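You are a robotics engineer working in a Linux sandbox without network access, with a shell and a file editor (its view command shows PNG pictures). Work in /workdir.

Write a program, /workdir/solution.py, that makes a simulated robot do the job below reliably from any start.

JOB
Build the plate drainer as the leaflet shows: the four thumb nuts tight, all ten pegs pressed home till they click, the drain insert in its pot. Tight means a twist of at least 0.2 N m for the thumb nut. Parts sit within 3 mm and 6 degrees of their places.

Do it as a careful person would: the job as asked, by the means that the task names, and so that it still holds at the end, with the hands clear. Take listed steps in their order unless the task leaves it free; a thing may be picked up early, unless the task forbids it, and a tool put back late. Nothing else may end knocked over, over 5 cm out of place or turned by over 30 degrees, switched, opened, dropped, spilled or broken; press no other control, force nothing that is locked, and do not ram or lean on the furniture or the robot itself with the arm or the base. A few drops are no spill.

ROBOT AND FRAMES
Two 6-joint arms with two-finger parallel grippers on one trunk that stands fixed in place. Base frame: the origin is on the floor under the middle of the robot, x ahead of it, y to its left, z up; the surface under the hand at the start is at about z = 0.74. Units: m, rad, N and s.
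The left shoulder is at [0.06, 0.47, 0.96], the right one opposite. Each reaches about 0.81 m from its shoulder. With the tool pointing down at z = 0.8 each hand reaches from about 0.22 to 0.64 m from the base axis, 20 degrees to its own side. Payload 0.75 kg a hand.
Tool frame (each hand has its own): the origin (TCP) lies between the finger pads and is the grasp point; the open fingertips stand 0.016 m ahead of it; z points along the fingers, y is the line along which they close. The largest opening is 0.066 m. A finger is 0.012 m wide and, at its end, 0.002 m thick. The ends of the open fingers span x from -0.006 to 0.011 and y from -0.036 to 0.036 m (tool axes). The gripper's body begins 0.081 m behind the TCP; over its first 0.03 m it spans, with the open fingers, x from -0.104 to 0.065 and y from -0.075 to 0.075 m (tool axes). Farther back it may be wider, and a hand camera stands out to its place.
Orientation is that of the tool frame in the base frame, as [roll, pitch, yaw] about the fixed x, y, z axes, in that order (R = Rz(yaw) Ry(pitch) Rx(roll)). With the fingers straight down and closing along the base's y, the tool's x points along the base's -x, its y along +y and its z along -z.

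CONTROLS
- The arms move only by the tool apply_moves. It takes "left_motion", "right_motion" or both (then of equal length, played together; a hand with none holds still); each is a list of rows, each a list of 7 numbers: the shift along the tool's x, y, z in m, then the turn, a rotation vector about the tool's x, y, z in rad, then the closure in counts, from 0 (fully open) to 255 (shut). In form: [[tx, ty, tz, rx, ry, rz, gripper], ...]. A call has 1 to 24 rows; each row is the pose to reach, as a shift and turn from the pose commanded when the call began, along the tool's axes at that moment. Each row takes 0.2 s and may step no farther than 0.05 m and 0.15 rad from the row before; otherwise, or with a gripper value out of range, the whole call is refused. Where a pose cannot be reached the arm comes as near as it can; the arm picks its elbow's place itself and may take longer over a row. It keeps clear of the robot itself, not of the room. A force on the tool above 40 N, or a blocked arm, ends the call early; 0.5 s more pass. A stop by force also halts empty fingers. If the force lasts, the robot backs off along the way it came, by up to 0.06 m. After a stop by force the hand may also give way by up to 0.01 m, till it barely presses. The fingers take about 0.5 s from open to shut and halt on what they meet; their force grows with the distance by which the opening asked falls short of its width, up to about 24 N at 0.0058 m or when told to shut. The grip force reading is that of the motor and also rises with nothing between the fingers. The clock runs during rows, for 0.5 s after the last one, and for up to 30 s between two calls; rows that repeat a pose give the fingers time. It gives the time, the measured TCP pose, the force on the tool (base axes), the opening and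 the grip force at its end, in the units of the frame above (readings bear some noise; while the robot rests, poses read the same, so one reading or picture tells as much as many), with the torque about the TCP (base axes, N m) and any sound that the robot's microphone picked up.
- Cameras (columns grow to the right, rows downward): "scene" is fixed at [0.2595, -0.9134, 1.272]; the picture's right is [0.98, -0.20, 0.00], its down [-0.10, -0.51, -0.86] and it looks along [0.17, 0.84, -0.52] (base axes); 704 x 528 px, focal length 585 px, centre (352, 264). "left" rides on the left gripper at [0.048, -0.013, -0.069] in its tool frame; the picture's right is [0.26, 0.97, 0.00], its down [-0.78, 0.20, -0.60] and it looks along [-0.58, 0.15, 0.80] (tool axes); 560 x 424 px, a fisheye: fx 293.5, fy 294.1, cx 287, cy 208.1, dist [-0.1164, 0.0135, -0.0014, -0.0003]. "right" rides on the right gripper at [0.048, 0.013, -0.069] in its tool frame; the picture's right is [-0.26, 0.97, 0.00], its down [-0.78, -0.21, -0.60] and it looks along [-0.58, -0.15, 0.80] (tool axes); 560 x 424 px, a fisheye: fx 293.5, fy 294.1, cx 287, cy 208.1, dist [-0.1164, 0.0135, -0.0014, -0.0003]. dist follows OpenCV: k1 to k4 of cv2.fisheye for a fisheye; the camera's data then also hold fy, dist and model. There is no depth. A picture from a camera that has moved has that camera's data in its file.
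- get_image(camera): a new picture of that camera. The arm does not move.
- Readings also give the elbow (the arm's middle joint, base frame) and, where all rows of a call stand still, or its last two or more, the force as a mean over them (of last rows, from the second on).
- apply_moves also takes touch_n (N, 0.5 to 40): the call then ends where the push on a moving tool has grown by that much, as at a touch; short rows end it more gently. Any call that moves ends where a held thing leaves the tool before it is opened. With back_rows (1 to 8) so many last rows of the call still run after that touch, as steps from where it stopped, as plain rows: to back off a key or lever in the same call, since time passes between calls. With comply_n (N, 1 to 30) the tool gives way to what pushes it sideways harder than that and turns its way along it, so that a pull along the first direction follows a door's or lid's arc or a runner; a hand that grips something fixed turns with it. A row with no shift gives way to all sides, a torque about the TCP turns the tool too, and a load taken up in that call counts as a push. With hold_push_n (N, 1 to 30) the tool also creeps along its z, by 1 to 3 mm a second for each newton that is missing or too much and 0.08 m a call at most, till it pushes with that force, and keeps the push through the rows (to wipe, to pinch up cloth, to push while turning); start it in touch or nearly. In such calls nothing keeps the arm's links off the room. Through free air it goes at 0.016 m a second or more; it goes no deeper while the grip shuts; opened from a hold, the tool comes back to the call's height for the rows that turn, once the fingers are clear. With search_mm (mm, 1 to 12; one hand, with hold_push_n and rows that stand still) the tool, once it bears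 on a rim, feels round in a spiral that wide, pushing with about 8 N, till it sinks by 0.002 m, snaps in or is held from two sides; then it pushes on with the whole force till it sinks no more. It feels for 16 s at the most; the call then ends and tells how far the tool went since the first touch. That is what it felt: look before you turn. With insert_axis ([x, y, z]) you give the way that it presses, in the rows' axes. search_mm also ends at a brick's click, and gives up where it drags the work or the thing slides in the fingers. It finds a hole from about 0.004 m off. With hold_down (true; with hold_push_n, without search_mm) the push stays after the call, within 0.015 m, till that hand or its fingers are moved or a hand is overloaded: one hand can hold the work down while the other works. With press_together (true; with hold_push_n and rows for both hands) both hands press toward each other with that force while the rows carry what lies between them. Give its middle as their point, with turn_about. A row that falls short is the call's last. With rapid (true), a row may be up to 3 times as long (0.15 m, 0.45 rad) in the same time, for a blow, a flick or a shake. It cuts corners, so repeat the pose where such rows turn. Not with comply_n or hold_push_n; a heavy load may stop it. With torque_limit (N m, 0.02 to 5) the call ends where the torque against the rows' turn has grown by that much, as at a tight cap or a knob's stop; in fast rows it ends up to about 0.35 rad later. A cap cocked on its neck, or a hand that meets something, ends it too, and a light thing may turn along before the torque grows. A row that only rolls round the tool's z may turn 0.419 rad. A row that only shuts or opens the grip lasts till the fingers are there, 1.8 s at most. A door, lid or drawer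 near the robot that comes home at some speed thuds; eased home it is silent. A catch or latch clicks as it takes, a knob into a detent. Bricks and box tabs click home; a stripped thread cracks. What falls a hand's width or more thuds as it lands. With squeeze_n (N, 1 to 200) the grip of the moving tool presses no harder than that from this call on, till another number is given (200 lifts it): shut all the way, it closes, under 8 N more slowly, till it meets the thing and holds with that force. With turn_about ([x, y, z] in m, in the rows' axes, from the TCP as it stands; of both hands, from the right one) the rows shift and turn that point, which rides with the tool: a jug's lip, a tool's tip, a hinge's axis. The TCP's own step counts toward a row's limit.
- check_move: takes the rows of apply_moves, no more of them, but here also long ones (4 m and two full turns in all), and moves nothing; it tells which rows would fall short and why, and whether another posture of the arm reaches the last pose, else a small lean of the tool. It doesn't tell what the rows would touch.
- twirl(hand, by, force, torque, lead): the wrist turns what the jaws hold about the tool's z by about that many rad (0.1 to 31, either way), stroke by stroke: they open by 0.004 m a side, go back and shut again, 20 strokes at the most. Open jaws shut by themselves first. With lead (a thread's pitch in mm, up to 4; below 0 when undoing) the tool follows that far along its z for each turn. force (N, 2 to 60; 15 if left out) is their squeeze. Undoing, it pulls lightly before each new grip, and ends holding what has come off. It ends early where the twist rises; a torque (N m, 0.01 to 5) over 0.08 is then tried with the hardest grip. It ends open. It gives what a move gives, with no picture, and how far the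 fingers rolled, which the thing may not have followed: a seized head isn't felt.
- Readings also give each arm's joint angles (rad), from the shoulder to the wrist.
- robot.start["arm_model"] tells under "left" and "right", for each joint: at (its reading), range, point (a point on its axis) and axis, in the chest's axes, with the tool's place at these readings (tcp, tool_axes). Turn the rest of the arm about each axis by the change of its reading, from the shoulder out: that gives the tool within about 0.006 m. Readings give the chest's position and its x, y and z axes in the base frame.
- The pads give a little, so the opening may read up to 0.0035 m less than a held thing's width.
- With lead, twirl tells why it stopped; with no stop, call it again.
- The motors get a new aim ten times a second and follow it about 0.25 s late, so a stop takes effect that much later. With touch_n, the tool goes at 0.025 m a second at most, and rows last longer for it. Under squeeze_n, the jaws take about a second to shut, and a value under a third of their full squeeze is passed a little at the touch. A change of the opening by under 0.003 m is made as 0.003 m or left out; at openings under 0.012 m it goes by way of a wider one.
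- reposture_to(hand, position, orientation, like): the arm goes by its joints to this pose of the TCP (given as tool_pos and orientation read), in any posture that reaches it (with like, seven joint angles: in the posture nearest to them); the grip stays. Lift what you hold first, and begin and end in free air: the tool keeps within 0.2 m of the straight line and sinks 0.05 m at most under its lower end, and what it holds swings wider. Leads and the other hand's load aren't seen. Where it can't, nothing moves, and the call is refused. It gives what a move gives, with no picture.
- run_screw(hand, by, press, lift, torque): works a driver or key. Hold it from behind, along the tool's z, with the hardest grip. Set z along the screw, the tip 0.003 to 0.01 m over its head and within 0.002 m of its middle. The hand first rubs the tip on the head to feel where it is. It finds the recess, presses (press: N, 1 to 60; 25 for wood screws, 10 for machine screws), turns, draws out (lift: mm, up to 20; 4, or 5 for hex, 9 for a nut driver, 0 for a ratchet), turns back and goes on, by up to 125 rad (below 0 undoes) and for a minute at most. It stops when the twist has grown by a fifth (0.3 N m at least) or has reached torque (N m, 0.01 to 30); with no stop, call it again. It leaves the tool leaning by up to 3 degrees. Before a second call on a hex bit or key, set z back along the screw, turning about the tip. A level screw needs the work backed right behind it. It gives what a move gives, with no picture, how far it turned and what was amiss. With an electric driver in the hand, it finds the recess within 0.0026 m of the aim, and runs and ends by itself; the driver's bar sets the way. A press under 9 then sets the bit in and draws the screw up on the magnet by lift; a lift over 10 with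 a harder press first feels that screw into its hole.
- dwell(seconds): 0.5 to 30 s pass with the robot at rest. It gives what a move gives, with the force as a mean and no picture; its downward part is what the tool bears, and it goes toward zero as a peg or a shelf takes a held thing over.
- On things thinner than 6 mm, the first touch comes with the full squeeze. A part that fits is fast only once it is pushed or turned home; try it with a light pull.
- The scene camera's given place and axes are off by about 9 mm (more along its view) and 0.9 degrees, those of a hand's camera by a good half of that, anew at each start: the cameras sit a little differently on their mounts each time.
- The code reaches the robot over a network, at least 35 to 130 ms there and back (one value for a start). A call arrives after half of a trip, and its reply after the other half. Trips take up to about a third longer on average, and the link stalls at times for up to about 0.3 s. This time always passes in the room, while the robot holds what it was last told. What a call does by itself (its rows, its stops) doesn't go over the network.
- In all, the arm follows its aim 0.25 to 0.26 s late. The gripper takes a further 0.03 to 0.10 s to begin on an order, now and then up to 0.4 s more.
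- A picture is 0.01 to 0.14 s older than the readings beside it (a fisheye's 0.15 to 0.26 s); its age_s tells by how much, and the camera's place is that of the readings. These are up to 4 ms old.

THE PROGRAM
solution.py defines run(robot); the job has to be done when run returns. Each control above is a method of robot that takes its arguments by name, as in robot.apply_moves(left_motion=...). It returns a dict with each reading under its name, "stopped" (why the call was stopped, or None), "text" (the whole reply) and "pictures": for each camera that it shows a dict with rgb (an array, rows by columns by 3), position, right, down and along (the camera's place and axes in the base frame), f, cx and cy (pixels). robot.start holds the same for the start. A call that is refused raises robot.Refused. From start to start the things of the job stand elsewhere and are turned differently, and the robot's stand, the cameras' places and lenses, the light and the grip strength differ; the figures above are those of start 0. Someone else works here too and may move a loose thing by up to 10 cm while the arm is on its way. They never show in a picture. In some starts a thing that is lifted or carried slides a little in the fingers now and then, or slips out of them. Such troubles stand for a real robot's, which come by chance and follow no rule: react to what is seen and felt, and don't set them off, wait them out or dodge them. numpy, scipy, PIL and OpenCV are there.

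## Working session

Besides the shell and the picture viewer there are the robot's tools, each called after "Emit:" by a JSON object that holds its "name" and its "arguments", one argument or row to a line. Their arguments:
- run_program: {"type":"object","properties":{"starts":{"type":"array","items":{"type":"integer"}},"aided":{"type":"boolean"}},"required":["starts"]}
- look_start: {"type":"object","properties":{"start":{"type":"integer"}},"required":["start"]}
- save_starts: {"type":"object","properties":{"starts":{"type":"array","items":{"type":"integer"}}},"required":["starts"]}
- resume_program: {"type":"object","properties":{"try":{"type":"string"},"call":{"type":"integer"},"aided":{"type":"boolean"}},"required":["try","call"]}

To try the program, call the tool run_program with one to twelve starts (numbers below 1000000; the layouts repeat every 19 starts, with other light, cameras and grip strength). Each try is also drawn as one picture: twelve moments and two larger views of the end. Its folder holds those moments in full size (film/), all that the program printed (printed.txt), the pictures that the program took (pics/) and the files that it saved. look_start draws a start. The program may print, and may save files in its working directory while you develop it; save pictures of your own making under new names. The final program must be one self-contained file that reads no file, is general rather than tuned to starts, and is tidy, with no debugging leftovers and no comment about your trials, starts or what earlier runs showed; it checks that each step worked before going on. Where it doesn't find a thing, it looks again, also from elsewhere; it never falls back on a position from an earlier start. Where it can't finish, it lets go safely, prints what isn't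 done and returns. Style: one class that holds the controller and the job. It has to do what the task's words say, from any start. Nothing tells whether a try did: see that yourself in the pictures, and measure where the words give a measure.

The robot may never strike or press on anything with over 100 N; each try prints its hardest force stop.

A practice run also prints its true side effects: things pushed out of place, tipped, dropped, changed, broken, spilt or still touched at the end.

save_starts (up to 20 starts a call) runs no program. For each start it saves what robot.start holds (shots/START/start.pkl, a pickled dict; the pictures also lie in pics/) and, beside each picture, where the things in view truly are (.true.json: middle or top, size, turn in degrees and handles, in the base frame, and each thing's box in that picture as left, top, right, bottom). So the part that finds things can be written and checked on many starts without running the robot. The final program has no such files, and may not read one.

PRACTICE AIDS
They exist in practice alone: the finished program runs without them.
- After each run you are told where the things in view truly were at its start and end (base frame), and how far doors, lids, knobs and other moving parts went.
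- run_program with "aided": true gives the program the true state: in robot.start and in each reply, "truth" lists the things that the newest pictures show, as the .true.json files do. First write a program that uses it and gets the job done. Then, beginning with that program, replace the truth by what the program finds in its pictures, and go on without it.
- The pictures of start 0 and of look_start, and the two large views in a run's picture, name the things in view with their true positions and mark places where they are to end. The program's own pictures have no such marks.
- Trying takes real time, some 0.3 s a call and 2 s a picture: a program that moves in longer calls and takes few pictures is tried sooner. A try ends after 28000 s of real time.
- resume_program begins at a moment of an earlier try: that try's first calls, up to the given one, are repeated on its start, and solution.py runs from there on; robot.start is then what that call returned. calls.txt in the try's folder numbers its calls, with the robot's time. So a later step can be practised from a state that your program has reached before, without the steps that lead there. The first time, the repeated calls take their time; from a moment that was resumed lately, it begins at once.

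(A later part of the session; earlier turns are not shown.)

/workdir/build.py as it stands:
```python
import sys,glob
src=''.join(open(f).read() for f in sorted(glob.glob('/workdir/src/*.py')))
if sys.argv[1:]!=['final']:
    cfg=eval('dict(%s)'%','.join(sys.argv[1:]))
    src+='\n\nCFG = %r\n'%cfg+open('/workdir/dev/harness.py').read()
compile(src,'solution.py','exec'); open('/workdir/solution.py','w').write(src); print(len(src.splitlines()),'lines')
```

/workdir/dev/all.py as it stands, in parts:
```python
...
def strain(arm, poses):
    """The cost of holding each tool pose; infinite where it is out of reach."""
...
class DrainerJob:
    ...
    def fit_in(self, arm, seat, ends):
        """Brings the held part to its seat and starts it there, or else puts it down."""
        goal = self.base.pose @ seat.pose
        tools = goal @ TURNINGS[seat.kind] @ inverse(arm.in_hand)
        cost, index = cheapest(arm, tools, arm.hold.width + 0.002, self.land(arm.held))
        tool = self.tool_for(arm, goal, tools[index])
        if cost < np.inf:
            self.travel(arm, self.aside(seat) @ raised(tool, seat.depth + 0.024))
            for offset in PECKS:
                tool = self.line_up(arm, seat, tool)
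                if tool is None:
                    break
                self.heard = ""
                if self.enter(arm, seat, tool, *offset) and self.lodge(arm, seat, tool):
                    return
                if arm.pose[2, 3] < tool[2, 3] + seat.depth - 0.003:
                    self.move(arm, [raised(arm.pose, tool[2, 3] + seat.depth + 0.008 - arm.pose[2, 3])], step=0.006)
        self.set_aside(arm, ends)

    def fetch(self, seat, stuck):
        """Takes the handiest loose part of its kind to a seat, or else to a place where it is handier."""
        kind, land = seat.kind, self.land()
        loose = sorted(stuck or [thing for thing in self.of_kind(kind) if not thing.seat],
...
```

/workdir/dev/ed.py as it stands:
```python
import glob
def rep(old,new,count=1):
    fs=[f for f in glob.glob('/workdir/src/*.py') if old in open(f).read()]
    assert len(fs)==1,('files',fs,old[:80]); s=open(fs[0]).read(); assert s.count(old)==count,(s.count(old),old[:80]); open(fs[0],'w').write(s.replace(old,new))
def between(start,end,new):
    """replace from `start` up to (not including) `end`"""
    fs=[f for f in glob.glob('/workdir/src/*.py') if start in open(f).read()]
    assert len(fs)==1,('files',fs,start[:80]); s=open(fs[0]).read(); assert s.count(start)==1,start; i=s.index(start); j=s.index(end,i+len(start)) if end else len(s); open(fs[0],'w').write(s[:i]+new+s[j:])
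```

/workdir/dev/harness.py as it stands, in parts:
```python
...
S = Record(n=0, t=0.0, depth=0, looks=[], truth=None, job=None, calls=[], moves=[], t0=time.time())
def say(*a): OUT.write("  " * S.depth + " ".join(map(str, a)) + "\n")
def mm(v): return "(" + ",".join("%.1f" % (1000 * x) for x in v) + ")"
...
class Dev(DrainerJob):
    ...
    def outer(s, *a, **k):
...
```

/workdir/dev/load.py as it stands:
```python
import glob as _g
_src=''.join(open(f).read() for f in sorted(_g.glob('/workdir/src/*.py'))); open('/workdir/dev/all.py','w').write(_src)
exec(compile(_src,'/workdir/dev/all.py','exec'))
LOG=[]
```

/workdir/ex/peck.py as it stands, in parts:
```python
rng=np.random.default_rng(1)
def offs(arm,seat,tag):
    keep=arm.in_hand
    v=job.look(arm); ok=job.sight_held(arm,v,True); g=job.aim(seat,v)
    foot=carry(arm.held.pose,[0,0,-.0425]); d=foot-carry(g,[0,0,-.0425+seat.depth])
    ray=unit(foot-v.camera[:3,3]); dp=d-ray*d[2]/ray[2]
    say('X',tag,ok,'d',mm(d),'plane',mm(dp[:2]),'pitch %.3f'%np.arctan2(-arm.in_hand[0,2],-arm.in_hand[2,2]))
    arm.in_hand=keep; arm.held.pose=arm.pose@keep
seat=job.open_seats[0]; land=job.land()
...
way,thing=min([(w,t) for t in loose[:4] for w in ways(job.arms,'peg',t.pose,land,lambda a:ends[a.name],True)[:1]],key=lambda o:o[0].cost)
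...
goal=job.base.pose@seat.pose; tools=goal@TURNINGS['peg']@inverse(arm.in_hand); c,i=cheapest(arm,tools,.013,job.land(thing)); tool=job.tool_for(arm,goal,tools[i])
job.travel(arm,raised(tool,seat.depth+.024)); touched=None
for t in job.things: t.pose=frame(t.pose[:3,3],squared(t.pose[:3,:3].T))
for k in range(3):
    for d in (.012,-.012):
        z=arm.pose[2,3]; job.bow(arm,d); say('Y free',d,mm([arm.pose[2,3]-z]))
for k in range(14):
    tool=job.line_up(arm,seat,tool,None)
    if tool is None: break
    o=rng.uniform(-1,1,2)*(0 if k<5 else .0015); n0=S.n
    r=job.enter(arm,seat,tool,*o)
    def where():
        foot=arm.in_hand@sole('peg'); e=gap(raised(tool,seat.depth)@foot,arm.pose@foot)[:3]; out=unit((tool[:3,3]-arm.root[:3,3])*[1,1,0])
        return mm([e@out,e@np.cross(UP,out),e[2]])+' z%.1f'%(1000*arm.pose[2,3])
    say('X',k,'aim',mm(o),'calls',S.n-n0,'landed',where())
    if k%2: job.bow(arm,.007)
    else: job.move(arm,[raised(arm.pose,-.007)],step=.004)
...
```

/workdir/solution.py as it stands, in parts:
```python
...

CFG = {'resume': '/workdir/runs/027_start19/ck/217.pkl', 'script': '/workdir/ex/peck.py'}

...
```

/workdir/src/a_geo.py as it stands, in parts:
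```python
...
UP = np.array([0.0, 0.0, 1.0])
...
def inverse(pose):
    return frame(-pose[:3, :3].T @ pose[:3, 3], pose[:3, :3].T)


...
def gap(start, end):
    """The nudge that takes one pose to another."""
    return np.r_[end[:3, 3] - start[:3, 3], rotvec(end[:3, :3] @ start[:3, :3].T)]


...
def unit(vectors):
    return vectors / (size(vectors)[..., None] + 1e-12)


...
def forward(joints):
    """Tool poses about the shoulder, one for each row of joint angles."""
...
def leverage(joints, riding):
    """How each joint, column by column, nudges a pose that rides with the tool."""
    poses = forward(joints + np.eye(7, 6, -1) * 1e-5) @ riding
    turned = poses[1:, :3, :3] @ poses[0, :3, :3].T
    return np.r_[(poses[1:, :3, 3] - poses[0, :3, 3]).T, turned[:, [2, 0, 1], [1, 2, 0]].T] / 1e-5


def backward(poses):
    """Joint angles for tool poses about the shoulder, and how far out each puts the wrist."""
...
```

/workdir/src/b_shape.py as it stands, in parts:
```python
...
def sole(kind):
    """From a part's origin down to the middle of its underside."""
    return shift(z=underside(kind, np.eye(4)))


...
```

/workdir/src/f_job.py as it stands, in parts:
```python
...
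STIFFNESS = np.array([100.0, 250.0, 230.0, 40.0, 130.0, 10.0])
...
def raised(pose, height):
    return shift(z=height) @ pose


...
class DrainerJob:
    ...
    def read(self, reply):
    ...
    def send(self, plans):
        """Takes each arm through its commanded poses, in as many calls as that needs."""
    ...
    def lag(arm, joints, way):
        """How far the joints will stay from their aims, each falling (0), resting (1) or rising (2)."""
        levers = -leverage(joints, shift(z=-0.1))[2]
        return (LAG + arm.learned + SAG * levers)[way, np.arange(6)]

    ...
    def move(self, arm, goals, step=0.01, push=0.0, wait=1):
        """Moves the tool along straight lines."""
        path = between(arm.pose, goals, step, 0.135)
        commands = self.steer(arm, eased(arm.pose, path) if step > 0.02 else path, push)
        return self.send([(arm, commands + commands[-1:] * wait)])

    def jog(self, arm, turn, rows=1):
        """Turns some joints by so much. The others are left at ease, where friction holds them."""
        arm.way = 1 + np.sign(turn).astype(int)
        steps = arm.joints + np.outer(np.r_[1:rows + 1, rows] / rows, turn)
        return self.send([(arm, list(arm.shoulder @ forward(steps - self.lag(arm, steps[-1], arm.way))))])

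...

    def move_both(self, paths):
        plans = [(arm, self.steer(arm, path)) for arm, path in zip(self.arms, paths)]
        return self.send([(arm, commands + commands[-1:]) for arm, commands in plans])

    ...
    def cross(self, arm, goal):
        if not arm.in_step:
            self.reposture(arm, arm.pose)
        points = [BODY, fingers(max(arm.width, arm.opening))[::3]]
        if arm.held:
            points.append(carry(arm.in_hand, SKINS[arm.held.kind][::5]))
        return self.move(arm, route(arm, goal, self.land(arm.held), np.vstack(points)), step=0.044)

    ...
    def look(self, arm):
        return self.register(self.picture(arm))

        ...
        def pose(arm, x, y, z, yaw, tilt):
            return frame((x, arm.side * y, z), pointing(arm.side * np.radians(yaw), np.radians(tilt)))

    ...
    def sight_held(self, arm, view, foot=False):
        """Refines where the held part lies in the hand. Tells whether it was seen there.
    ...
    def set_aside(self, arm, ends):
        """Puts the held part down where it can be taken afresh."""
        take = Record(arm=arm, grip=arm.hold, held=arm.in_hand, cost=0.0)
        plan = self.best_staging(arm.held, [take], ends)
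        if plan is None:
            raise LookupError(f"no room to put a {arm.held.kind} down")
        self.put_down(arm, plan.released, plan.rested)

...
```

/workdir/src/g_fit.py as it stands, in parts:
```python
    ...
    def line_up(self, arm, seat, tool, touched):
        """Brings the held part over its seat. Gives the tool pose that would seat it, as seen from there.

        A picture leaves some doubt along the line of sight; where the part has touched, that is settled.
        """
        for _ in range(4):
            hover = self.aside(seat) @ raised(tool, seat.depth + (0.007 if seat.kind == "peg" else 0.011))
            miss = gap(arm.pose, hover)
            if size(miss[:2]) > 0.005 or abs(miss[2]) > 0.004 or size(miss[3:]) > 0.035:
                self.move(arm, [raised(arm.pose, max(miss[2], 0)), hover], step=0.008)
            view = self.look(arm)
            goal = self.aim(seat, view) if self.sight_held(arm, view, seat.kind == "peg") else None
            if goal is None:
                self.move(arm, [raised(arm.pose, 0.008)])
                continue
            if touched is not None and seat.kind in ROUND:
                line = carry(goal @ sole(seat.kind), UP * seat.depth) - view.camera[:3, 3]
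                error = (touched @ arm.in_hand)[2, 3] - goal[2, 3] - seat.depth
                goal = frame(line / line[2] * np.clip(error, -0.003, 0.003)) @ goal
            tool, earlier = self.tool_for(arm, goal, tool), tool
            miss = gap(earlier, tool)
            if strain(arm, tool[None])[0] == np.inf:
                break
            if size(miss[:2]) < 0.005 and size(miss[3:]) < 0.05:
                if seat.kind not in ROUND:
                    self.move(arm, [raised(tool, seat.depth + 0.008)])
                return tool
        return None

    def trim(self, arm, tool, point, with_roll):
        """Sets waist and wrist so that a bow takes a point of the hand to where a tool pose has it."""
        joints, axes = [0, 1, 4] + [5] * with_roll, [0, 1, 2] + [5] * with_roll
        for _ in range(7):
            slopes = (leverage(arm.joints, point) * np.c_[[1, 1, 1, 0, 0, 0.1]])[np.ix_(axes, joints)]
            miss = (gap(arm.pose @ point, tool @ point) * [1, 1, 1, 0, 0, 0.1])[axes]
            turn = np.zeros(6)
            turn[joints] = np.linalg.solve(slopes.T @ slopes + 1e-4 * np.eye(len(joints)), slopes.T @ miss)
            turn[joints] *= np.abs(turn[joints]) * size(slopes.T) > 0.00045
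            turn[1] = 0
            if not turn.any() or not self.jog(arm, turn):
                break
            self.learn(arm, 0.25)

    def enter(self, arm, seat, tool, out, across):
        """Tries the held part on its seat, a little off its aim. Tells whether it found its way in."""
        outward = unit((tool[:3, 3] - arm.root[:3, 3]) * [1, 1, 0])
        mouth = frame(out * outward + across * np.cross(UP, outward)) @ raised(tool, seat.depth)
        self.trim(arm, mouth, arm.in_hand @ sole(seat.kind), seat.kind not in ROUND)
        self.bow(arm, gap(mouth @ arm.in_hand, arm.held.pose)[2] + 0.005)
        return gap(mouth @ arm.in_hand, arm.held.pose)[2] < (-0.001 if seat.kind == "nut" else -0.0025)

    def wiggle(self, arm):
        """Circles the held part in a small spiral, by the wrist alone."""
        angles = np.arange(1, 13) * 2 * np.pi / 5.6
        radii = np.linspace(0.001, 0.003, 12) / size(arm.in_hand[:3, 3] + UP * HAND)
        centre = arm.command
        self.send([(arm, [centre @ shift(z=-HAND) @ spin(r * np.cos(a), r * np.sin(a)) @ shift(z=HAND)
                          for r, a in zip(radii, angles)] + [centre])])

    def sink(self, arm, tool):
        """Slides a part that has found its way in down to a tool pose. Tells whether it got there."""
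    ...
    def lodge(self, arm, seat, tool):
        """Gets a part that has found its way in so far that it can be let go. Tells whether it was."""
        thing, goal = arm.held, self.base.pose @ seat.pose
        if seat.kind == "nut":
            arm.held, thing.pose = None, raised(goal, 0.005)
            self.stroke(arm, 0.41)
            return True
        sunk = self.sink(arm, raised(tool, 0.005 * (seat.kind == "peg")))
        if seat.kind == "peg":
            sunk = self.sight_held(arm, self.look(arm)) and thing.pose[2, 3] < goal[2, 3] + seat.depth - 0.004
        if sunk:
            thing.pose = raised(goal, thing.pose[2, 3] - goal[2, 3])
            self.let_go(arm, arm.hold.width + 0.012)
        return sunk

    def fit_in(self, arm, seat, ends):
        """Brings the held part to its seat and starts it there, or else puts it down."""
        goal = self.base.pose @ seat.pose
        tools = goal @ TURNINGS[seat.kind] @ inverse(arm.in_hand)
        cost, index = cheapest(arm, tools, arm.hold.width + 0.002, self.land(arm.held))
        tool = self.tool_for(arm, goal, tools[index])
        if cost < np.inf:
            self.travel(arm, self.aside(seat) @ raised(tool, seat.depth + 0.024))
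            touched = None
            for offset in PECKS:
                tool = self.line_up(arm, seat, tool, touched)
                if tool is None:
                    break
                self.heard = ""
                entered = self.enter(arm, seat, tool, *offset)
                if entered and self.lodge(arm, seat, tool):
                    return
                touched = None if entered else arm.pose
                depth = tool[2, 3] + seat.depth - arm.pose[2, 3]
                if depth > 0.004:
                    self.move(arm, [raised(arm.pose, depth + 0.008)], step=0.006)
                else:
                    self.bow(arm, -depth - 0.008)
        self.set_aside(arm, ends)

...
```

```bash
cd /workdir && cat > dev/e1.py <<'EOF'
exec(open('/workdir/dev/ed.py').read())
between('''    def jog(self, arm''','''    def move_both''','''    def jog(self, arm, turn, rows=1, brace=0.0):
        """Turns some joints by so much. Friction holds the others, which may be braced for a push."""
        arm.way = 1 + np.sign(turn).astype(int)
        steps = arm.joints + np.outer(np.r_[1:rows + 1, rows] / rows, turn)
        steps[-2:] -= brace * (turn == 0) * leverage(arm.joints, arm.in_hand)[2] / STIFFNESS
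        return self.send([(arm, list(arm.shoulder @ forward(steps - self.lag(arm, steps[-1], arm.way))))])

    def bow(self, arm, depth, brace=0.0):
        """Lowers or raises the held part by the shoulder alone, which keeps closest to its line."""
        shoulder = -depth / leverage(arm.joints, arm.in_hand)[2, 1]
        return self.jog(arm, np.eye(6)[1] * shoulder, int(abs(depth) / 0.005) + 1, brace)

''')
rep('''        for _ in range(7):
            slopes''','''        for _ in range(5):
            slopes''')
rep('> 0.00045','> 0.0006')
between('''        self.bow(arm, gap(mouth @ arm.in_hand''','''    def wiggle(''','''        self.bow(arm, 0.005 - self.inside(arm, seat, tool), 2)
        for _ in range(4 * (seat.kind == "peg")):
            before = self.inside(arm, seat, tool)
            self.bow(arm, 0.008, 6)
            if not before + 0.0005 < self.inside(arm, seat, tool) < 0.0055:
                break
        return self.inside(arm, seat, tool) > {"nut": 0.001, "peg": 0.0037}.get(seat.kind, 0.0025)

    @staticmethod
    def inside(arm, seat, tool):
        """How far the held part is below the mouth of its seat."""
        return (tool @ arm.in_hand)[2, 3] + seat.depth - arm.held.pose[2, 3]

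''')
rep('''        sunk = self.sink(arm, raised(tool, 0.005 * (seat.kind == "peg")))
        if seat.kind == "peg":
            sunk = self.sight_held(arm, self.look(arm)) and thing.pose[2, 3] < goal[2, 3] + seat.depth - 0.004
''','''        if seat.kind == "peg":
            depth = (tool @ arm.in_hand)[2, 3] + seat.depth
            sunk = self.sight_held(arm, self.look(arm)) and thing.pose[2, 3] < depth - 0.003
        else:
            sunk = self.sink(arm, tool)
''')
between('''                entered = self.enter(arm, seat, tool, *offset)''','''        self.set_aside(arm, ends)''','''                if self.enter(arm, seat, tool, *offset) and self.lodge(arm, seat, tool):
                    return
                depth = self.inside(arm, seat, tool)
                touched = arm.pose if depth < 0.0025 else None
                if depth > 0.004:
                    self.move(arm, [raised(arm.pose, depth + 0.008)], step=0.006)
                else:
                    self.bow(arm, -depth - 0.008)
''')
EOF
./py dev/e1.py && python3 - <<'EOF'
s=open('/workdir/ex/peck.py').read()
s=s[:s.index('for k in range(3)')]+'''touched=None
for k in range(16):
    tool=job.line_up(arm,seat,tool,touched)
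    if tool is None: break
    o=rng.uniform(-1,1,2)*(0 if k%2 else .0025); n0=S.n
    r=job.enter(arm,seat,tool,*o)
    foot=arm.in_hand@sole('peg'); e=gap(raised(tool,seat.depth)@foot,arm.pose@foot)[:3]; out=unit((tool[:3,3]-arm.root[:3,3])*[1,1,0])
    zs=[c[3][arm.name+'_tool_pos'][2] for c in S.calls if c[0]>n0 and len(c[2].get(arm.name+'_motion',[]))>2]
    say('X',k,'aim',mm(o),'calls',S.n-n0,'IN' if r else '--','landed',mm([e@out,e@np.cross(UP,out),e[2]]),mm(zs))
    offs(arm,seat,'')
    depth=job.inside(arm,seat,tool); touched=arm.pose if depth<.0025 else None
    if depth>.004: job.move(arm,[raised(arm.pose,depth+.008)],step=.006)
    else: job.bow(arm,-depth-.008)
say(arm.learned*1000)
'''
open('/workdir/ex/peck.py','w').write(s)
EOF
python3 build.py "resume='/workdir/runs/027_start19/ck/217.pkl'" "script='/workdir/ex/peck.py'"
```

```text
1923 lines
```

Emit:
{"name": "resume_program", "arguments": {
  "try": "027_start19",
  "call": 217
}}

```text
start 19: the program ran to its end; ended at 390 s after 52 calls; force stops 0; side effects: drainer peg0 is still touched; picture: runs/037_start19/film.png
truly, at the start (base frame, m): drainer base middle [0.523, -0.039, 0.764], turned -96.0 degrees; short bearer middle [0.327, -0.031, 0.748], turned 66.0 degrees; peg rail middle [0.477, 0.285, 0.759], turned -2.0 degrees; short bearer middle [0.554, 0.216, 0.758], turned -2.0 degrees; peg rail middle [0.52, 0.363, 0.759], turned 11.0 degrees; cutlery pot middle [0.312, -0.386, 0.786], turned 99.0 degrees; drain insert middle [0.354, -0.294, 0.8], turned 57.0 degrees; thumb nut middle [0.447, -0.513, 0.747], turned -42.0 degrees; thumb nut middle [0.337, -0.21, 0.747], turned -84.0 degrees; thumb nut middle [0.608, -0.245, 0.751], turned -2.0 degrees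; thumb nut middle [0.396, -0.486, 0.747], turned 95.0 degrees; plate peg middle [0.425, -0.279, 0.792], turned -90.0 degrees; plate peg middle [0.425, -0.317, 0.792], turned -90.0 degrees; plate peg middle [0.425, -0.355, 0.792], turned -90.0 degrees; plate peg middle [0.425, -0.393, 0.792], turned -90.0 degrees; plate peg middle [0.425, -0.431, 0.792], turned -90.0 degrees
truly, at the end (base frame, m): drainer base middle [0.379, -0.022, 0.764], turned -91.0 degrees; short bearer middle [0.377, -0.088, 0.754], turned -1.0 degrees; peg rail middle [0.335, 0.017, 0.771], turned -91.0 degrees; short bearer middle [0.381, 0.121, 0.754], turned -1.0 degrees; peg rail middle [0.424, 0.015, 0.771], turned -91.0 degrees; cutlery pot middle [0.312, -0.386, 0.786], turned 99.0 degrees; drain insert middle [0.354, -0.294, 0.8], turned 57.0 degrees; thumb nut middle [0.447, -0.513, 0.747], turned -42.0 degrees; thumb nut middle [0.337, -0.21, 0.747], turned -84.0 degrees; thumb nut middle [0.608, -0.245, 0.751], turned -2.0 degrees; thumb nut middle [0.423, -0.089, 0.787], turned 116.0 degrees; plate peg middle [0.426, 0.081, 0.831], turned 149.0 degrees; plate peg middle [0.425, -0.317, 0.792], turned -90.0 degrees; plate peg middle [0.425, -0.355, 0.792], turned -90.0 degrees; plate peg middle [0.425, -0.393, 0.792], turned -90.0 degrees; plate peg middle [0.425, -0.431, 0.792], turned -90.0 degrees
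calls 269 sim 390 wall 169
```

```bash
cd /workdir && grep "^ *X" runs/037_start19/log.txt | sed 's/^ *//' | paste - - | cut -c1-190; tail -5 runs/037_start19/log.txt
```

```text
X 0 aim (0.1,2.3) calls 6 -- landed (1.4,1.6,-0.6) (861.6,861.3)	X  True d (-2.1,1.1,-0.2) plane (-2.1,1.0) pitch 0.508
X 1 aim (-0.0,0.0) calls 7 IN landed (-0.2,0.3,-6.7) (858.4,856.2,854.2)	X  True d (1.6,2.6,-6.3) plane (-1.1,-0.7) pitch 0.465
X 2 aim (-0.9,-0.4) calls 7 IN landed (-2.9,0.3,-7.0) (858.4,856.6,853.7)	X  True d (1.5,1.8,-6.1) plane (-1.1,-1.3) pitch 0.414
X 3 aim (0.0,-0.0) calls 7 IN landed (-1.5,-0.0,-6.2) (856.3,854.1)	X  True d (1.7,1.9,-6.1) plane (-0.9,-0.9) pitch 0.382
  - aim peg 1 of the far row = (421.7,79.7,810.8)l0 [4 fits s0.76 n135 d(46.1,36.1,33.3) r(0.2,-0.9,-0.6)]
< line_up None
[[ 0.4937  0.      0.      0.     -3.1941  0.    ]
 [ 0.1772  0.6    -0.0532  0.     -2.6751  0.    ]
 [-0.1393  1.2    -0.1063  0.     -2.1562  0.    ]]
```

```bash
cd /workdir && dev/lg 037_start19 'X 3' 40 150 | grep -v sight_base; ls runs/037_start19/pics | tail -4
```

```text
X 3 aim (0.0,-0.0) calls 7 IN landed (-1.5,-0.0,-6.2) (856.3,854.1)
- sight_held right True = True [18 fits s0.85 n84 d(-0.1,0.0,0.2) r(-0.2,3.4,0.3)]
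- aim peg 1 of the far row = (421.4,80.0,810.7)l0 [4 fits s0.76 n147 d(45.8,36.5,33.0) r(2.5,-1.1,-0.3)]
X  True d (1.7,1.9,-6.1) plane (-0.9,-0.9) pitch 0.382
#268 389.5 R5 (423.7,82.5,866.8) s0.584 q0.01 F[-1,0,-5] Tz-0.02 w10.6 e(0.1,0.5,0.8) 100121
> line_up right peg 1 of the far row (424.4,83.1,843.9)l25 None
- sight_held right True = True [18 fits s0.91 n83 d(-0.6,-0.0,0.4) r(1.3,-16.8,-0.4)]
- aim peg 1 of the far row = (421.7,79.7,810.8)l0 [4 fits s0.76 n135 d(46.1,36.1,33.3) r(0.2,-0.9,-0.6)]
[[ 0.4937  0.      0.      0.     -3.1941  0.    ]
[ 0.1772  0.6    -0.0532  0.     -2.6751  0.    ]
[-0.1393  1.2    -0.1063  0.     -2.1562  0.    ]]
307_right.json
307_right.png
309_right.json
309_right.png
```

```bash
cd /workdir && cat > dev/e1.py <<'EOF'
exec(open('/workdir/dev/ed.py').read())
rep('''            if strain(arm, tool[None])[0] == np.inf:
                break
''','''            if backward(inverse(arm.root) @ tool)[1][0] > 0.597:
                break
''')
EOF
./py dev/e1.py && python3 build.py "resume='/workdir/runs/027_start19/ck/217.pkl'"
```

```text
1923 lines
```

Emit:
{"name": "resume_program", "arguments": {
  "try": "027_start19",
  "call": 217
}}

```text
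start 19: the program ran to its end; ended at 605 s after 185 calls; force stops 0; side effects: none; picture: runs/038_start19/film.png
truly, at the start (base frame, m): drainer base middle [0.523, -0.039, 0.764], turned -96.0 degrees; short bearer middle [0.327, -0.031, 0.748], turned 66.0 degrees; peg rail middle [0.477, 0.285, 0.759], turned -2.0 degrees; short bearer middle [0.554, 0.216, 0.758], turned -2.0 degrees; peg rail middle [0.52, 0.363, 0.759], turned 11.0 degrees; cutlery pot middle [0.312, -0.386, 0.786], turned 99.0 degrees; drain insert middle [0.354, -0.294, 0.8], turned 57.0 degrees; thumb nut middle [0.447, -0.513, 0.747], turned -42.0 degrees; thumb nut middle [0.337, -0.21, 0.747], turned -84.0 degrees; thumb nut middle [0.608, -0.245, 0.751], turned -2.0 degrees; thumb nut middle [0.396, -0.486, 0.747], turned 95.0 degrees; plate peg middle [0.425, -0.279, 0.792], turned -90.0 degrees; plate peg middle [0.425, -0.317, 0.792], turned -90.0 degrees; plate peg middle [0.425, -0.355, 0.792], turned -90.0 degrees; plate peg middle [0.425, -0.393, 0.792], turned -90.0 degrees; plate peg middle [0.425, -0.431, 0.792], turned -90.0 degrees
truly, at the end (base frame, m): drainer base middle [0.379, -0.022, 0.764], turned -91.0 degrees; short bearer middle [0.377, -0.088, 0.754], turned -1.0 degrees; peg rail middle [0.335, 0.017, 0.771], turned -91.0 degrees; short bearer middle [0.381, 0.121, 0.754], turned -1.0 degrees; peg rail middle [0.424, 0.015, 0.771], turned -91.0 degrees; cutlery pot middle [0.376, -0.148, 0.786], turned -23.0 degrees; drain insert middle [0.376, -0.148, 0.8], turned 72.0 degrees; thumb nut middle [0.447, -0.513, 0.747], turned -42.0 degrees; thumb nut middle [0.337, -0.21, 0.747], turned -84.0 degrees; thumb nut middle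 [0.608, -0.245, 0.751], turned -2.0 degrees; thumb nut middle [0.423, -0.089, 0.787], turned 116.0 degrees; plate peg middle [0.485, 0.047, 0.756], turned 33.0 degrees; plate peg middle [0.425, -0.317, 0.792], turned -90.0 degrees; plate peg middle [0.425, -0.355, 0.792], turned -90.0 degrees; plate peg middle [0.425, -0.393, 0.792], turned -90.0 degrees; plate peg middle [0.425, -0.431, 0.792], turned -90.0 degrees
calls 402 sim 605 wall 531
```

```bash
cd /workdir && cat > dev/sm <<'EOF'
#!/bin/bash
# sm RUN : one line per seat
python3 - "$@" <<'PY'
import sys,re,glob
for run in sys.argv[1:]:
  for d in sorted(glob.glob('/workdir/runs/'+run+'*')):
    print('==',d.split('/')[-1]); cur='';t=0;t0=0; items=[]
    for l in open(d+'/log.txt'):
        s=l.strip()
        m=re.match(r'#(\d+) ([\d.]+)',s)
        if m: t=float(m[2]); n=m[1]
        if s.startswith('CHECKPOINT'): ck=s.split()[1]
        if s.startswith('> install') or s.startswith('> bring_base'):
            if cur: items.append(cur+' %ds'%(t-t0))
            nm=re.sub(r'peg (\d) of the (\w)\w+ row',r'p\2\1',s[2:].replace('install ','')); cur='[%s] %s:'%(ck,nm); t0=t
        for k,c in (('> restage',' RESTAGE'),('> set_aside',' ASIDE'),('> search',' SEARCH'),('> drag',' d'),('< enter True','+'),('< enter False','-'),('< lodge False','L'),('> wiggle','w'),('> tighten','t'),('< press False',' PF'),('< screw False',' SF'),('< check False',' CF'),('< line_up None',' LU'),('REFUSED',' REFUSED'),('Traceback',' TRACE')):
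            if s.startswith(k): cur+=c
        if s.startswith('> pick'): cur+=' '+s.split()[4][0].upper()+s.split()[5][1:]+('r' if s.split()[6]!='r0.0' else '')
        if '= ASTRAY' in s: cur+=' !'+s.split()[1]
        if s.startswith('- standing') and 'nut' in s: cur+='.'
        if 'HEARD' in s: cur+='<'+s.split('HEARD ')[1][:14]+'>'
        if ' STOP ' in s and 'torque' not in s and 'twist' not in s: cur+='{'+n+' '+s.split(' STOP ')[1][16:60]+'}'
        if ' SHORT ' in s: cur+='{'+n+' short}'
    items.append(cur+' %ds'%(t-t0)); print(' | '.join(items))
PY
EOF
chmod +x dev/sm; dev/sm 038
```

```text
== 038_start19
[217] pf1: R-0.52---+ !standing SEARCH R-0.52+<snap> 462s | [305] pf2: R-0.52+<snap> 55s | [339] pot: R-0.26---+ 50s | [376] insert: R0.00+ 36s
```

```bash
cd /workdir && dev/lg 038_start19 'install peg 1' 120 140 | grep -v "sight_base" | cut -c1-125
```

```text
> install peg 1 of the far row
> pick peg@(421.3,-278.6,792.6) l0 right a-0.52 r0.0 o30 c2.7
#218 335.0 R17 (419.1,-279.8,867.6) s0.503 q-2.74 F[2,0,2] Tz0.02 w50.4 e(-0.2,-1.2,-2.6) 022200
- sight_loose peg@(421.3,-278.6,792.6) l0 = None [1 fits s0.66 n89 d(0.7,-0.6,0.5) r(-1.7,0.1,0.7)]
#220 336.1 R2 (419.3,-279.7,856.9) s0.502 q-2.74 F[-2,-1,3] Tz0.02 w29.2 e(-0.8,-0.6,-1.8) 122101
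#221 337.5 R4 (420.7,-279.4,828.9) s0.500 q-2.76 F[2,1,3] Tz0.03 w29.2 e(0.6,-0.3,0.2) 122100
#222 338.8 R1 (420.6,-279.4,828.3) s0.500 q-2.76 F[-4,-2,0] Tz-0.02 w10.6
#223 340.8 R7 (420.1,-280.3,865.3) s0.504 q-2.74 F[-1,0,-5] Tz-0.00 w10.6 e(-0.4,-0.8,-3.0) 100122
> fit_in right peg 1 of the far row
#224 345.5 R20 (422.2,79.3,881.5) s0.567 q-0.01 F[-6,-11,0] Tz-0.02 w10.6
#225 346.9 R4 (422.7,80.2,882.0) s0.568 q-0.01 F[-6,-9,1] Tz-0.08 w10.6 e(-1.0,-0.8,0.3) 220002
> line_up right peg 1 of the far row (423.8,80.9,843.7)l29 None
#226 348.5 R5 (423.1,81.0,865.5) s0.567 q-0.01 F[1,3,3] Tz-0.00 w10.6 e(-0.7,0.1,0.8) 122101
- sight_held right True = True [18 fits s0.76 n93 d(-0.0,0.0,-0.6) r(13.4,-5.9,-6.2)]
- aim peg 1 of the far row = (421.1,79.6,810.9)l0 [4 fits s0.79 n129 d(43.7,36.5,33.3) r(0.9,0.1,-1.7)]
> enter right peg 1 of the far row (423.5,81.8,844.9)l28 0 0
#228 349.8 R2 (422.0,83.3,864.4) s0.566 q-0.01 F[5,6,0] Tz0.04 w10.6
#229 350.8 R2 (421.9,83.4,864.4) s0.566 q-0.01 F[3,3,0] Tz0.02 w10.6
#230 351.8 R2 (421.8,83.3,864.5) s0.566 q-0.01 F[2,4,-1] Tz0.02 w10.6
#231 352.8 R2 (421.7,83.3,864.5) s0.566 q-0.01 F[3,4,-1] Tz0.02 w10.6
#232 353.8 R2 (421.4,82.4,863.0) s0.566 q-0.01 F[2,3,-1] Tz-0.01 w10.6
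#233 355.0 R3 (420.7,81.4,858.0) s0.565 q-0.01 F[1,0,5] Tz0.05 w10.6
#234 356.2 R3 (421.1,81.5,857.5) s0.565 q-0.01 F[6,10,10] Tz0.06 w10.6
#235 357.4 R3 (421.7,81.3,857.2) s0.565 q-0.02 F[8,11,10] Tz-0.03 w10.6
#236 358.8 R4 (422.3,81.9,865.0) s0.565 q-0.02 F[0,0,-5] Tz-0.04 w10.6
> line_up right peg 1 of the far row (423.5,81.8,844.9)l28 (421.7,81.3,857.2)l29
#237 360.0 R3 (425.0,80.6,864.2) s0.571 q-0.03 F[-10,-14,0] Tz-0.04 w10.6 e(1.5,-1.1,-1.7) 020220
- sight_held right True = True [18 fits s0.89 n89 d(-0.2,0.6,-0.6) r(-11.3,-12.7,7.0)]
- aim peg 1 of the far row = (421.3,79.9,811.1)l0 [4 fits s0.77 n130 d(46.0,36.7,33.5) r(0.7,0.0,-1.1)]
> enter right peg 1 of the far row (424.9,83.4,843.1)l27 0 0
#239 361.3 R2 (426.7,83.5,869.1) s0.572 q-0.03 F[-7,-10,-2] Tz0.05 w10.6
#240 362.9 R5 (426.4,82.3,858.5) s0.572 q-0.03 F[-4,-6,6] Tz0.06 w10.6
#241 364.1 R3 (426.4,82.5,858.4) s0.573 q-0.03 F[-3,-4,8] Tz0.04 w10.6
#242 365.5 R4 (427.7,83.2,865.0) s0.573 q-0.04 F[2,4,-4] Tz-0.03 w10.6
> line_up right peg 1 of the far row (424.9,83.4,843.1)l27 (426.4,82.5,858.4)l28
- sight_held right True = True [18 fits s0.89 n89 d(0.2,-0.0,-0.2) r(-3.8,8.8,1.1)]
- aim peg 1 of the far row = (421.4,79.5,811.4)l0 [4 fits s0.75 n79 d(1.5,-0.2,1.0) r(0.2,-1.4,3.5)]
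> enter right peg 1 of the far row (424.3,82.5,844.4)l28 -0.0007 0
#244 366.8 R2 (426.5,80.9,860.9) s0.572 q-0.03 F[8,11,-1] Tz0.03 w10.6
#245 367.8 R2 (426.2,80.6,860.3) s0.572 q-0.03 F[8,11,-1] Tz0.02 w10.6
#246 368.8 R2 (425.7,80.8,860.3) s0.572 q-0.03 F[6,8,0] Tz0.02 w10.6
#247 369.8 R2 (426.3,82.2,863.9) s0.572 q-0.03 F[-3,-6,0] Tz0.01 w10.6
#248 370.8 R2 (425.9,81.3,862.2) s0.572 q-0.03 F[6,9,0] Tz-0.01 w10.6
#249 372.0 R3 (425.3,80.3,858.1) s0.571 q-0.03 F[3,5,7] Tz0.02 w10.6
#250 373.2 R3 (425.3,80.5,858.1) s0.572 q-0.03 F[5,7,11] Tz0.04 w10.6
#251 374.6 R4 (425.8,81.7,865.8) s0.573 q-0.03 F[1,1,-4] Tz-0.01 w10.6
> line_up right peg 1 of the far row (424.3,82.5,844.4)l28 (425.3,80.5,858.1)l28
- sight_held right True = True [18 fits s0.89 n90 d(0.3,-0.0,-0.2) r(1.1,7.8,-0.8)]
- aim peg 1 of the far row = (421.5,79.6,810.9)l0 [4 fits s0.75 n129 d(45.8,36.6,33.3) r(0.7,-0.7,-1.1)]
> enter right peg 1 of the far row (424.4,82.6,844.2)l28 0.0007 0
#253 375.9 R2 (427.7,84.1,868.0) s0.573 q-0.03 F[1,1,-1] Tz0.05 w10.6
#254 376.9 R2 (425.8,82.6,867.5) s0.573 q-0.03 F[-6,-10,-3] Tz0.04 w10.6
#255 377.9 R2 (427.0,83.8,869.3) s0.573 q-0.03 F[-3,-4,-1] Tz0.01 w10.3
#256 379.5 R5 (425.5,82.6,855.5) s0.573 q-0.03 F[-3,-6,3] Tz0.01 w10.3
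#257 380.7 R3 (425.0,82.5,854.1) s0.573 q-0.03 F[2,2,6] Tz0.01 w10.3
#258 381.9 R3 (425.1,82.5,853.6) s0.573 q-0.03 F[-2,-1,8] Tz0.03 w10.6
> lodge right peg 1 of the far row (424.4,82.6,844.2)l28
- sight_held right = True [1 fits s0.87 n90 d(0.0,0.0,0.1) r(-1.3,2.7,0.4)]
#260 383.3 R1 (424.4,81.8,851.3) s0.574 q-0.03 F[-5,-8,-4] Tz-0.02 w23.5
#261 385.1 R6 (420.7,75.0,894.0) s0.573 q-0.03 F[-2,-1,-5] Tz-0.08 w23.5 e(-0.4,-0.7,-0.6) 000122
> press peg@(421.6,79.7,820.4) l0 peg 1 of the far row
#262 389.8 R20 (290.3,-420.1,1017.9) s0.348 q0.27 F[-3,-1,-1] Tz-0.01 w23.5
#263 390.6 R1 (290.4,-420.2,1017.9) s0.348 q0.27 F[-3,1,-2] Tz-0.03 w23.5 e(0.4,-0.2,-2.1) 022002
#264 391.4 rep L0 (287.5,422.1,1024.1) s0.351 q-0.18 F[0,-1,-1] Tz0.03 w40.5
#265 395.4 L17 (424.1,78.2,901.0) s0.555 q0.04 F[1,-1,4] Tz-0.06 w35.4 e(-0.2,1.5,0.3) 022102
- aim peg 1 of the far row = (421.7,82.1,811.4)l0 [4 fits s0.79 n119 d(46.0,39.1,33.6) r(4.4,0.6,1.0)]
#267 397.2 L5 (424.5,79.6,931.8) s0.563 q0.04 F[0,1,-4] Tz-0.01 w35.4 e(0.4,1.3,0.8) 100121
- standing left peg@(421.6,79.7,820.4) l0 peg 1 of the far row = ASTRAY 
> search peg [0.4216 0.0824 0.8204]
#268 401.5 L18 (422.3,82.8,900.8) s0.511 q1.53 F[1,0,4] Tz0.01 w65.5 e(0.7,0.4,0.8) 122102
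#270 405.9 L18 (421.0,82.0,899.6) s0.510 q0.03 F[-3,4,0] Tz0.00 w65.5 e(-0.6,-0.4,-0.4) 121010
#272 410.2 L18 (422.6,82.4,900.1) s0.511 q-1.47 F[-4,3,-3] Tz-0.02 w65.5 e(0.9,-0.0,0.1) 211110
> pick peg@(471.3,-316.7,792.3) l0 right a-0.52 r0.0 o30 c2.9
#274 415.1 L17 (291.5,420.3,1020.1) s0.353 q-0.18 F[8,-2,2] Tz-0.08 w65.5 e(1.5,0.3,0.1) 202122
#275 419.7 R20 (468.6,-316.2,872.4) s0.472 q-2.09 F[-4,-1,2] Tz0.04 w50.6
#276 420.9 R3 (469.8,-316.2,869.1) s0.472 q-2.09 F[-2,0,2] Tz-0.01 w50.6 e(-0.5,-1.2,-0.7) 022200
- sight_loose peg@(471.3,-316.7,792.3) l0 = None [1 fits s0.68 n81 d(0.7,-1.2,0.5) r(1.7,-2.8,-1.1)]
#278 422.2 R3 (471.9,-316.0,858.3) s0.472 q-2.11 F[1,0,3] Tz-0.02 w29.4 e(1.0,0.2,-0.1) 022200
#279 423.6 R4 (472.6,-316.1,829.8) s0.469 q-2.14 F[2,0,3] Tz-0.03 w29.4 e(1.7,0.1,1.5) 022200
#280 424.4 R1 (472.1,-316.2,830.0) s0.469 q-2.14 F[-6,-2,0] Tz0.02 w10.8
#281 426.4 R7 (471.7,-317.5,868.6) s0.475 q-2.09 F[-1,0,-6] Tz-0.04 w10.8 e(-0.4,-1.3,-1.5) 100022
> fit_in right peg 1 of the far row
#282 431.0 R20 (423.7,82.3,886.6) s0.569 q-0.01 F[-3,-7,2] Tz0.00 w10.8
#283 431.8 R1 (423.7,82.4,886.6) s0.569 q-0.01 F[-4,-5,1] Tz0.00 w10.8 e(0.2,-0.3,2.8) 220002
> line_up right peg 1 of the far row (423.5,82.7,845.8)l29 None
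#284 433.4 R5 (422.1,81.6,865.7) s0.567 q-0.01 F[-2,-4,2] Tz0.02 w10.8 e(-1.4,-1.1,-1.1) 222001
- sight_held right True = True [18 fits s0.81 n91 d(-0.5,0.6,-0.7) r(-1.8,-11.0,2.7)]
- aim peg 1 of the far row = (421.1,79.5,811.0)l0 [4 fits s0.77 n131 d(44.2,34.6,33.5) r(1.2,-0.7,-0.7)]
> enter right peg 1 of the far row (423.2,81.4,846.7)l28 0 0
#286 434.7 R2 (423.5,81.4,866.9) s0.567 q-0.01 F[2,5,0] Tz-0.01 w10.8
#287 436.1 R4 (422.7,80.4,858.6) s0.567 q-0.01 F[2,3,4] Tz0.05 w10.8
#288 437.3 R3 (422.3,80.0,856.0) s0.567 q-0.01 F[-4,-4,6] Tz0.07 w10.8
#289 438.5 R3 (421.2,78.4,853.2) s0.566 q-0.01 F[4,6,8] Tz0.05 w10.8
> lodge right peg 1 of the far row (423.2,81.4,846.7)l28
- sight_held right = True [1 fits s0.84 n89 d(-0.2,0.2,0.2) r(-2.9,-14.4,1.7)]
#291 439.9 R1 (420.7,77.7,851.3) s0.566 q-0.02 F[1,5,-1] Tz-0.01 w23.7
#292 441.7 R6 (416.0,70.7,895.5) s0.564 q-0.02 F[-1,0,-5] Tz-0.04 w23.7 e(-1.1,-0.8,1.0) 100121
> press peg@(421.2,79.6,817.5) l0 peg 1 of the far row
#293 446.4 R20 (291.8,-420.8,1019.1) s0.350 q0.27 F[6,2,3] Tz-0.00 w23.7
#294 447.1 R1 (291.7,-420.8,1019.0) s0.350 q0.27 F[7,3,4] Tz0.02 w23.7 e(1.7,-0.8,-1.0) 002002
#295 451.2 L17 (422.9,76.5,898.6) s0.555 q0.04 F[2,-2,3] Tz0.03 w35.4 e(-1.0,-0.2,0.8) 022102
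- aim peg 1 of the far row = (422.0,82.5,810.7)l0 [4 fits s0.81 n115 d(46.7,39.5,32.9) r(4.3,0.9,0.2)]
- standing left peg@(421.2,79.6,817.5) l0 peg 1 of the far row = 0.007644 
#297 452.2 L1 (422.9,76.4,898.3) s0.555 q0.04 F[3,-3,0] Tz0.01 w0.0
#298 453.4 L3 (423.5,79.2,880.1) s0.549 q0.04 F[2,-1,3] Tz0.01 w0.0 e(0.0,1.3,-1.5) 222101
#299 454.4 L2 (422.4,78.1,880.3) s0.550 q0.04 F[-9,10,-1] Tz0.00 w0.0 e(-1.1,0.2,-1.3) 020121
#300 456.0 L5 (423.3,77.7,873.5) s0.547 q0.04 F[0,0,8] Tz-0.03 w0.0 e(-0.2,-0.3,1.5) 222101
#301 457.2 L3 (423.8,77.8,871.7) s0.548 q0.04 F[-7,6,12] Tz-0.02 w0.0 e(0.3,-0.2,0.2) 120111
#302 458.4 L3 (422.9,78.2,867.4) s0.548 q0.04 F[-5,3,16] Tz-0.01 w0.0 HEARD snap e(-0.6,0.2,-2.3) 122111
#303 460.0 L5 (423.4,77.0,887.2) s0.554 q0.04 F[3,-3,-4] Tz0.01 w0.0 e(0.5,-1.2,-0.2) 100121
#304 462.1 L7 (425.1,79.1,889.3) s0.552 q0.03 F[10,-11,0] Tz-0.02 w36.1 e(0.4,-0.7,0.5) 202101
```

```bash
cd /workdir && cat dev/ov.py | head -40; ./py dev/ov.py 038_start19 252 259 290 266 296 305 2>&1 | tail -3
```

```text
"""./py dev/ov.py RUN n n n ... : overlays of the fits made in these looks -> v/s.png"""
import sys,glob,os,pickle
sys.path.insert(0,'/workdir/dev')
exec(open('/workdir/dev/load.py').read())
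from sheet import sheet
np.set_printoptions(precision=2,suppress=True,linewidth=200)
_c={}
def rundata(run):
    if run not in _c:
        run=os.path.basename(glob.glob(f'/workdir/runs/{run}*')[0]) if not os.path.isdir(f'/workdir/runs/{run}') else run
        D=pickle.load(open(f'/workdir/runs/{run}/looks.pkl','rb'))
        fs=sorted([f for f in glob.glob(f'/workdir/runs/{run}/pics/*.png') if not os.path.basename(f).startswith('000')],key=lambda f:int(os.path.basename(f).split('_')[0]))
        for L,f in zip(D['looks'][::-1],fs[::-1]): L['file']=f
        D['by']={L['n']:L for L in D['looks']}; _c[run]=D
    return _c[run]
def view_of(L):
    rgb=cv2.GaussianBlur(cv2.imread(L['file'])[...,::-1].astype(np.float32),(0,0),.7); lens=L['lens']
    rows,columns=np.indices(rgb.shape[:2]); inside=np.hypot(columns-lens['cx'],rows-lens['cy'])<.945*lens['f']
    blank=np.where(np.pad(inside[2:-2,2:-2],2),-9,9).astype(np.float32); v=Record(lens=lens,rgb=rgb,blank=blank,width=L['width'],given=L['given'],reading=L['reading'])
    if 'camera' in L:
        v.camera=L['camera']; v.hand=blank.copy()
        for p in finger_shape(v.width): paint(v.hand,lens,inverse(L['mount']),p,9,3)
        v.cover=v.hand; v.things=[Record(kind=k,pose=p,seat=s,held=h) for k,p,s,h in L['things']]
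    return v
def canvas(v,z=2,g=.7): return cv2.resize((255*(v.rgb/255)**g).astype(np.uint8),None,fx=z,fy=z,interpolation=cv2.INTER_CUBIC)
def drawfit(v,parts,pose,im,z=2):
    for s,sl,w,idx,pl in edge_profiles(v,parts,pose,4):
        o,c=best_edges(s,np.zeros(len(s)),1.5); m=c*np.exp(-.5*(o/1.2)**2)
        for u,k in zip(pl[:,4],m):
            x,y=np.round((u+.5)*z-.5).astype(int); im[max(y,0):y+2,max(x,0):x+2]=(0,255,0) if k>.5 else (255,255,0) if k>.2 else (255,0,0)
    return im
def overlay(L,z=2):
    v=view_of(L); im=canvas(v,z); best={}
    for f in L['fits']:
        if f['kind'] and (f['kind'] not in best or f['score']>best[f['kind']]['score'] or True) :
            key=(f['kind'],f['camera'] is L.get('mount') or np.allclose(f['camera'],L.get('mount',0)))
            if key not in best or f['score']>best[key]['score']: best[key]=f
    for (kind,own),f in best.items():
        w=Record(**vars(v)); w.camera=f['camera']
        if not own: cover_up(w,[t for t in v.things if t.kind!='board' and not (t.kind==kind and size(t.pose[:3,3]-f['guess'][:3,3])<.012)])
```

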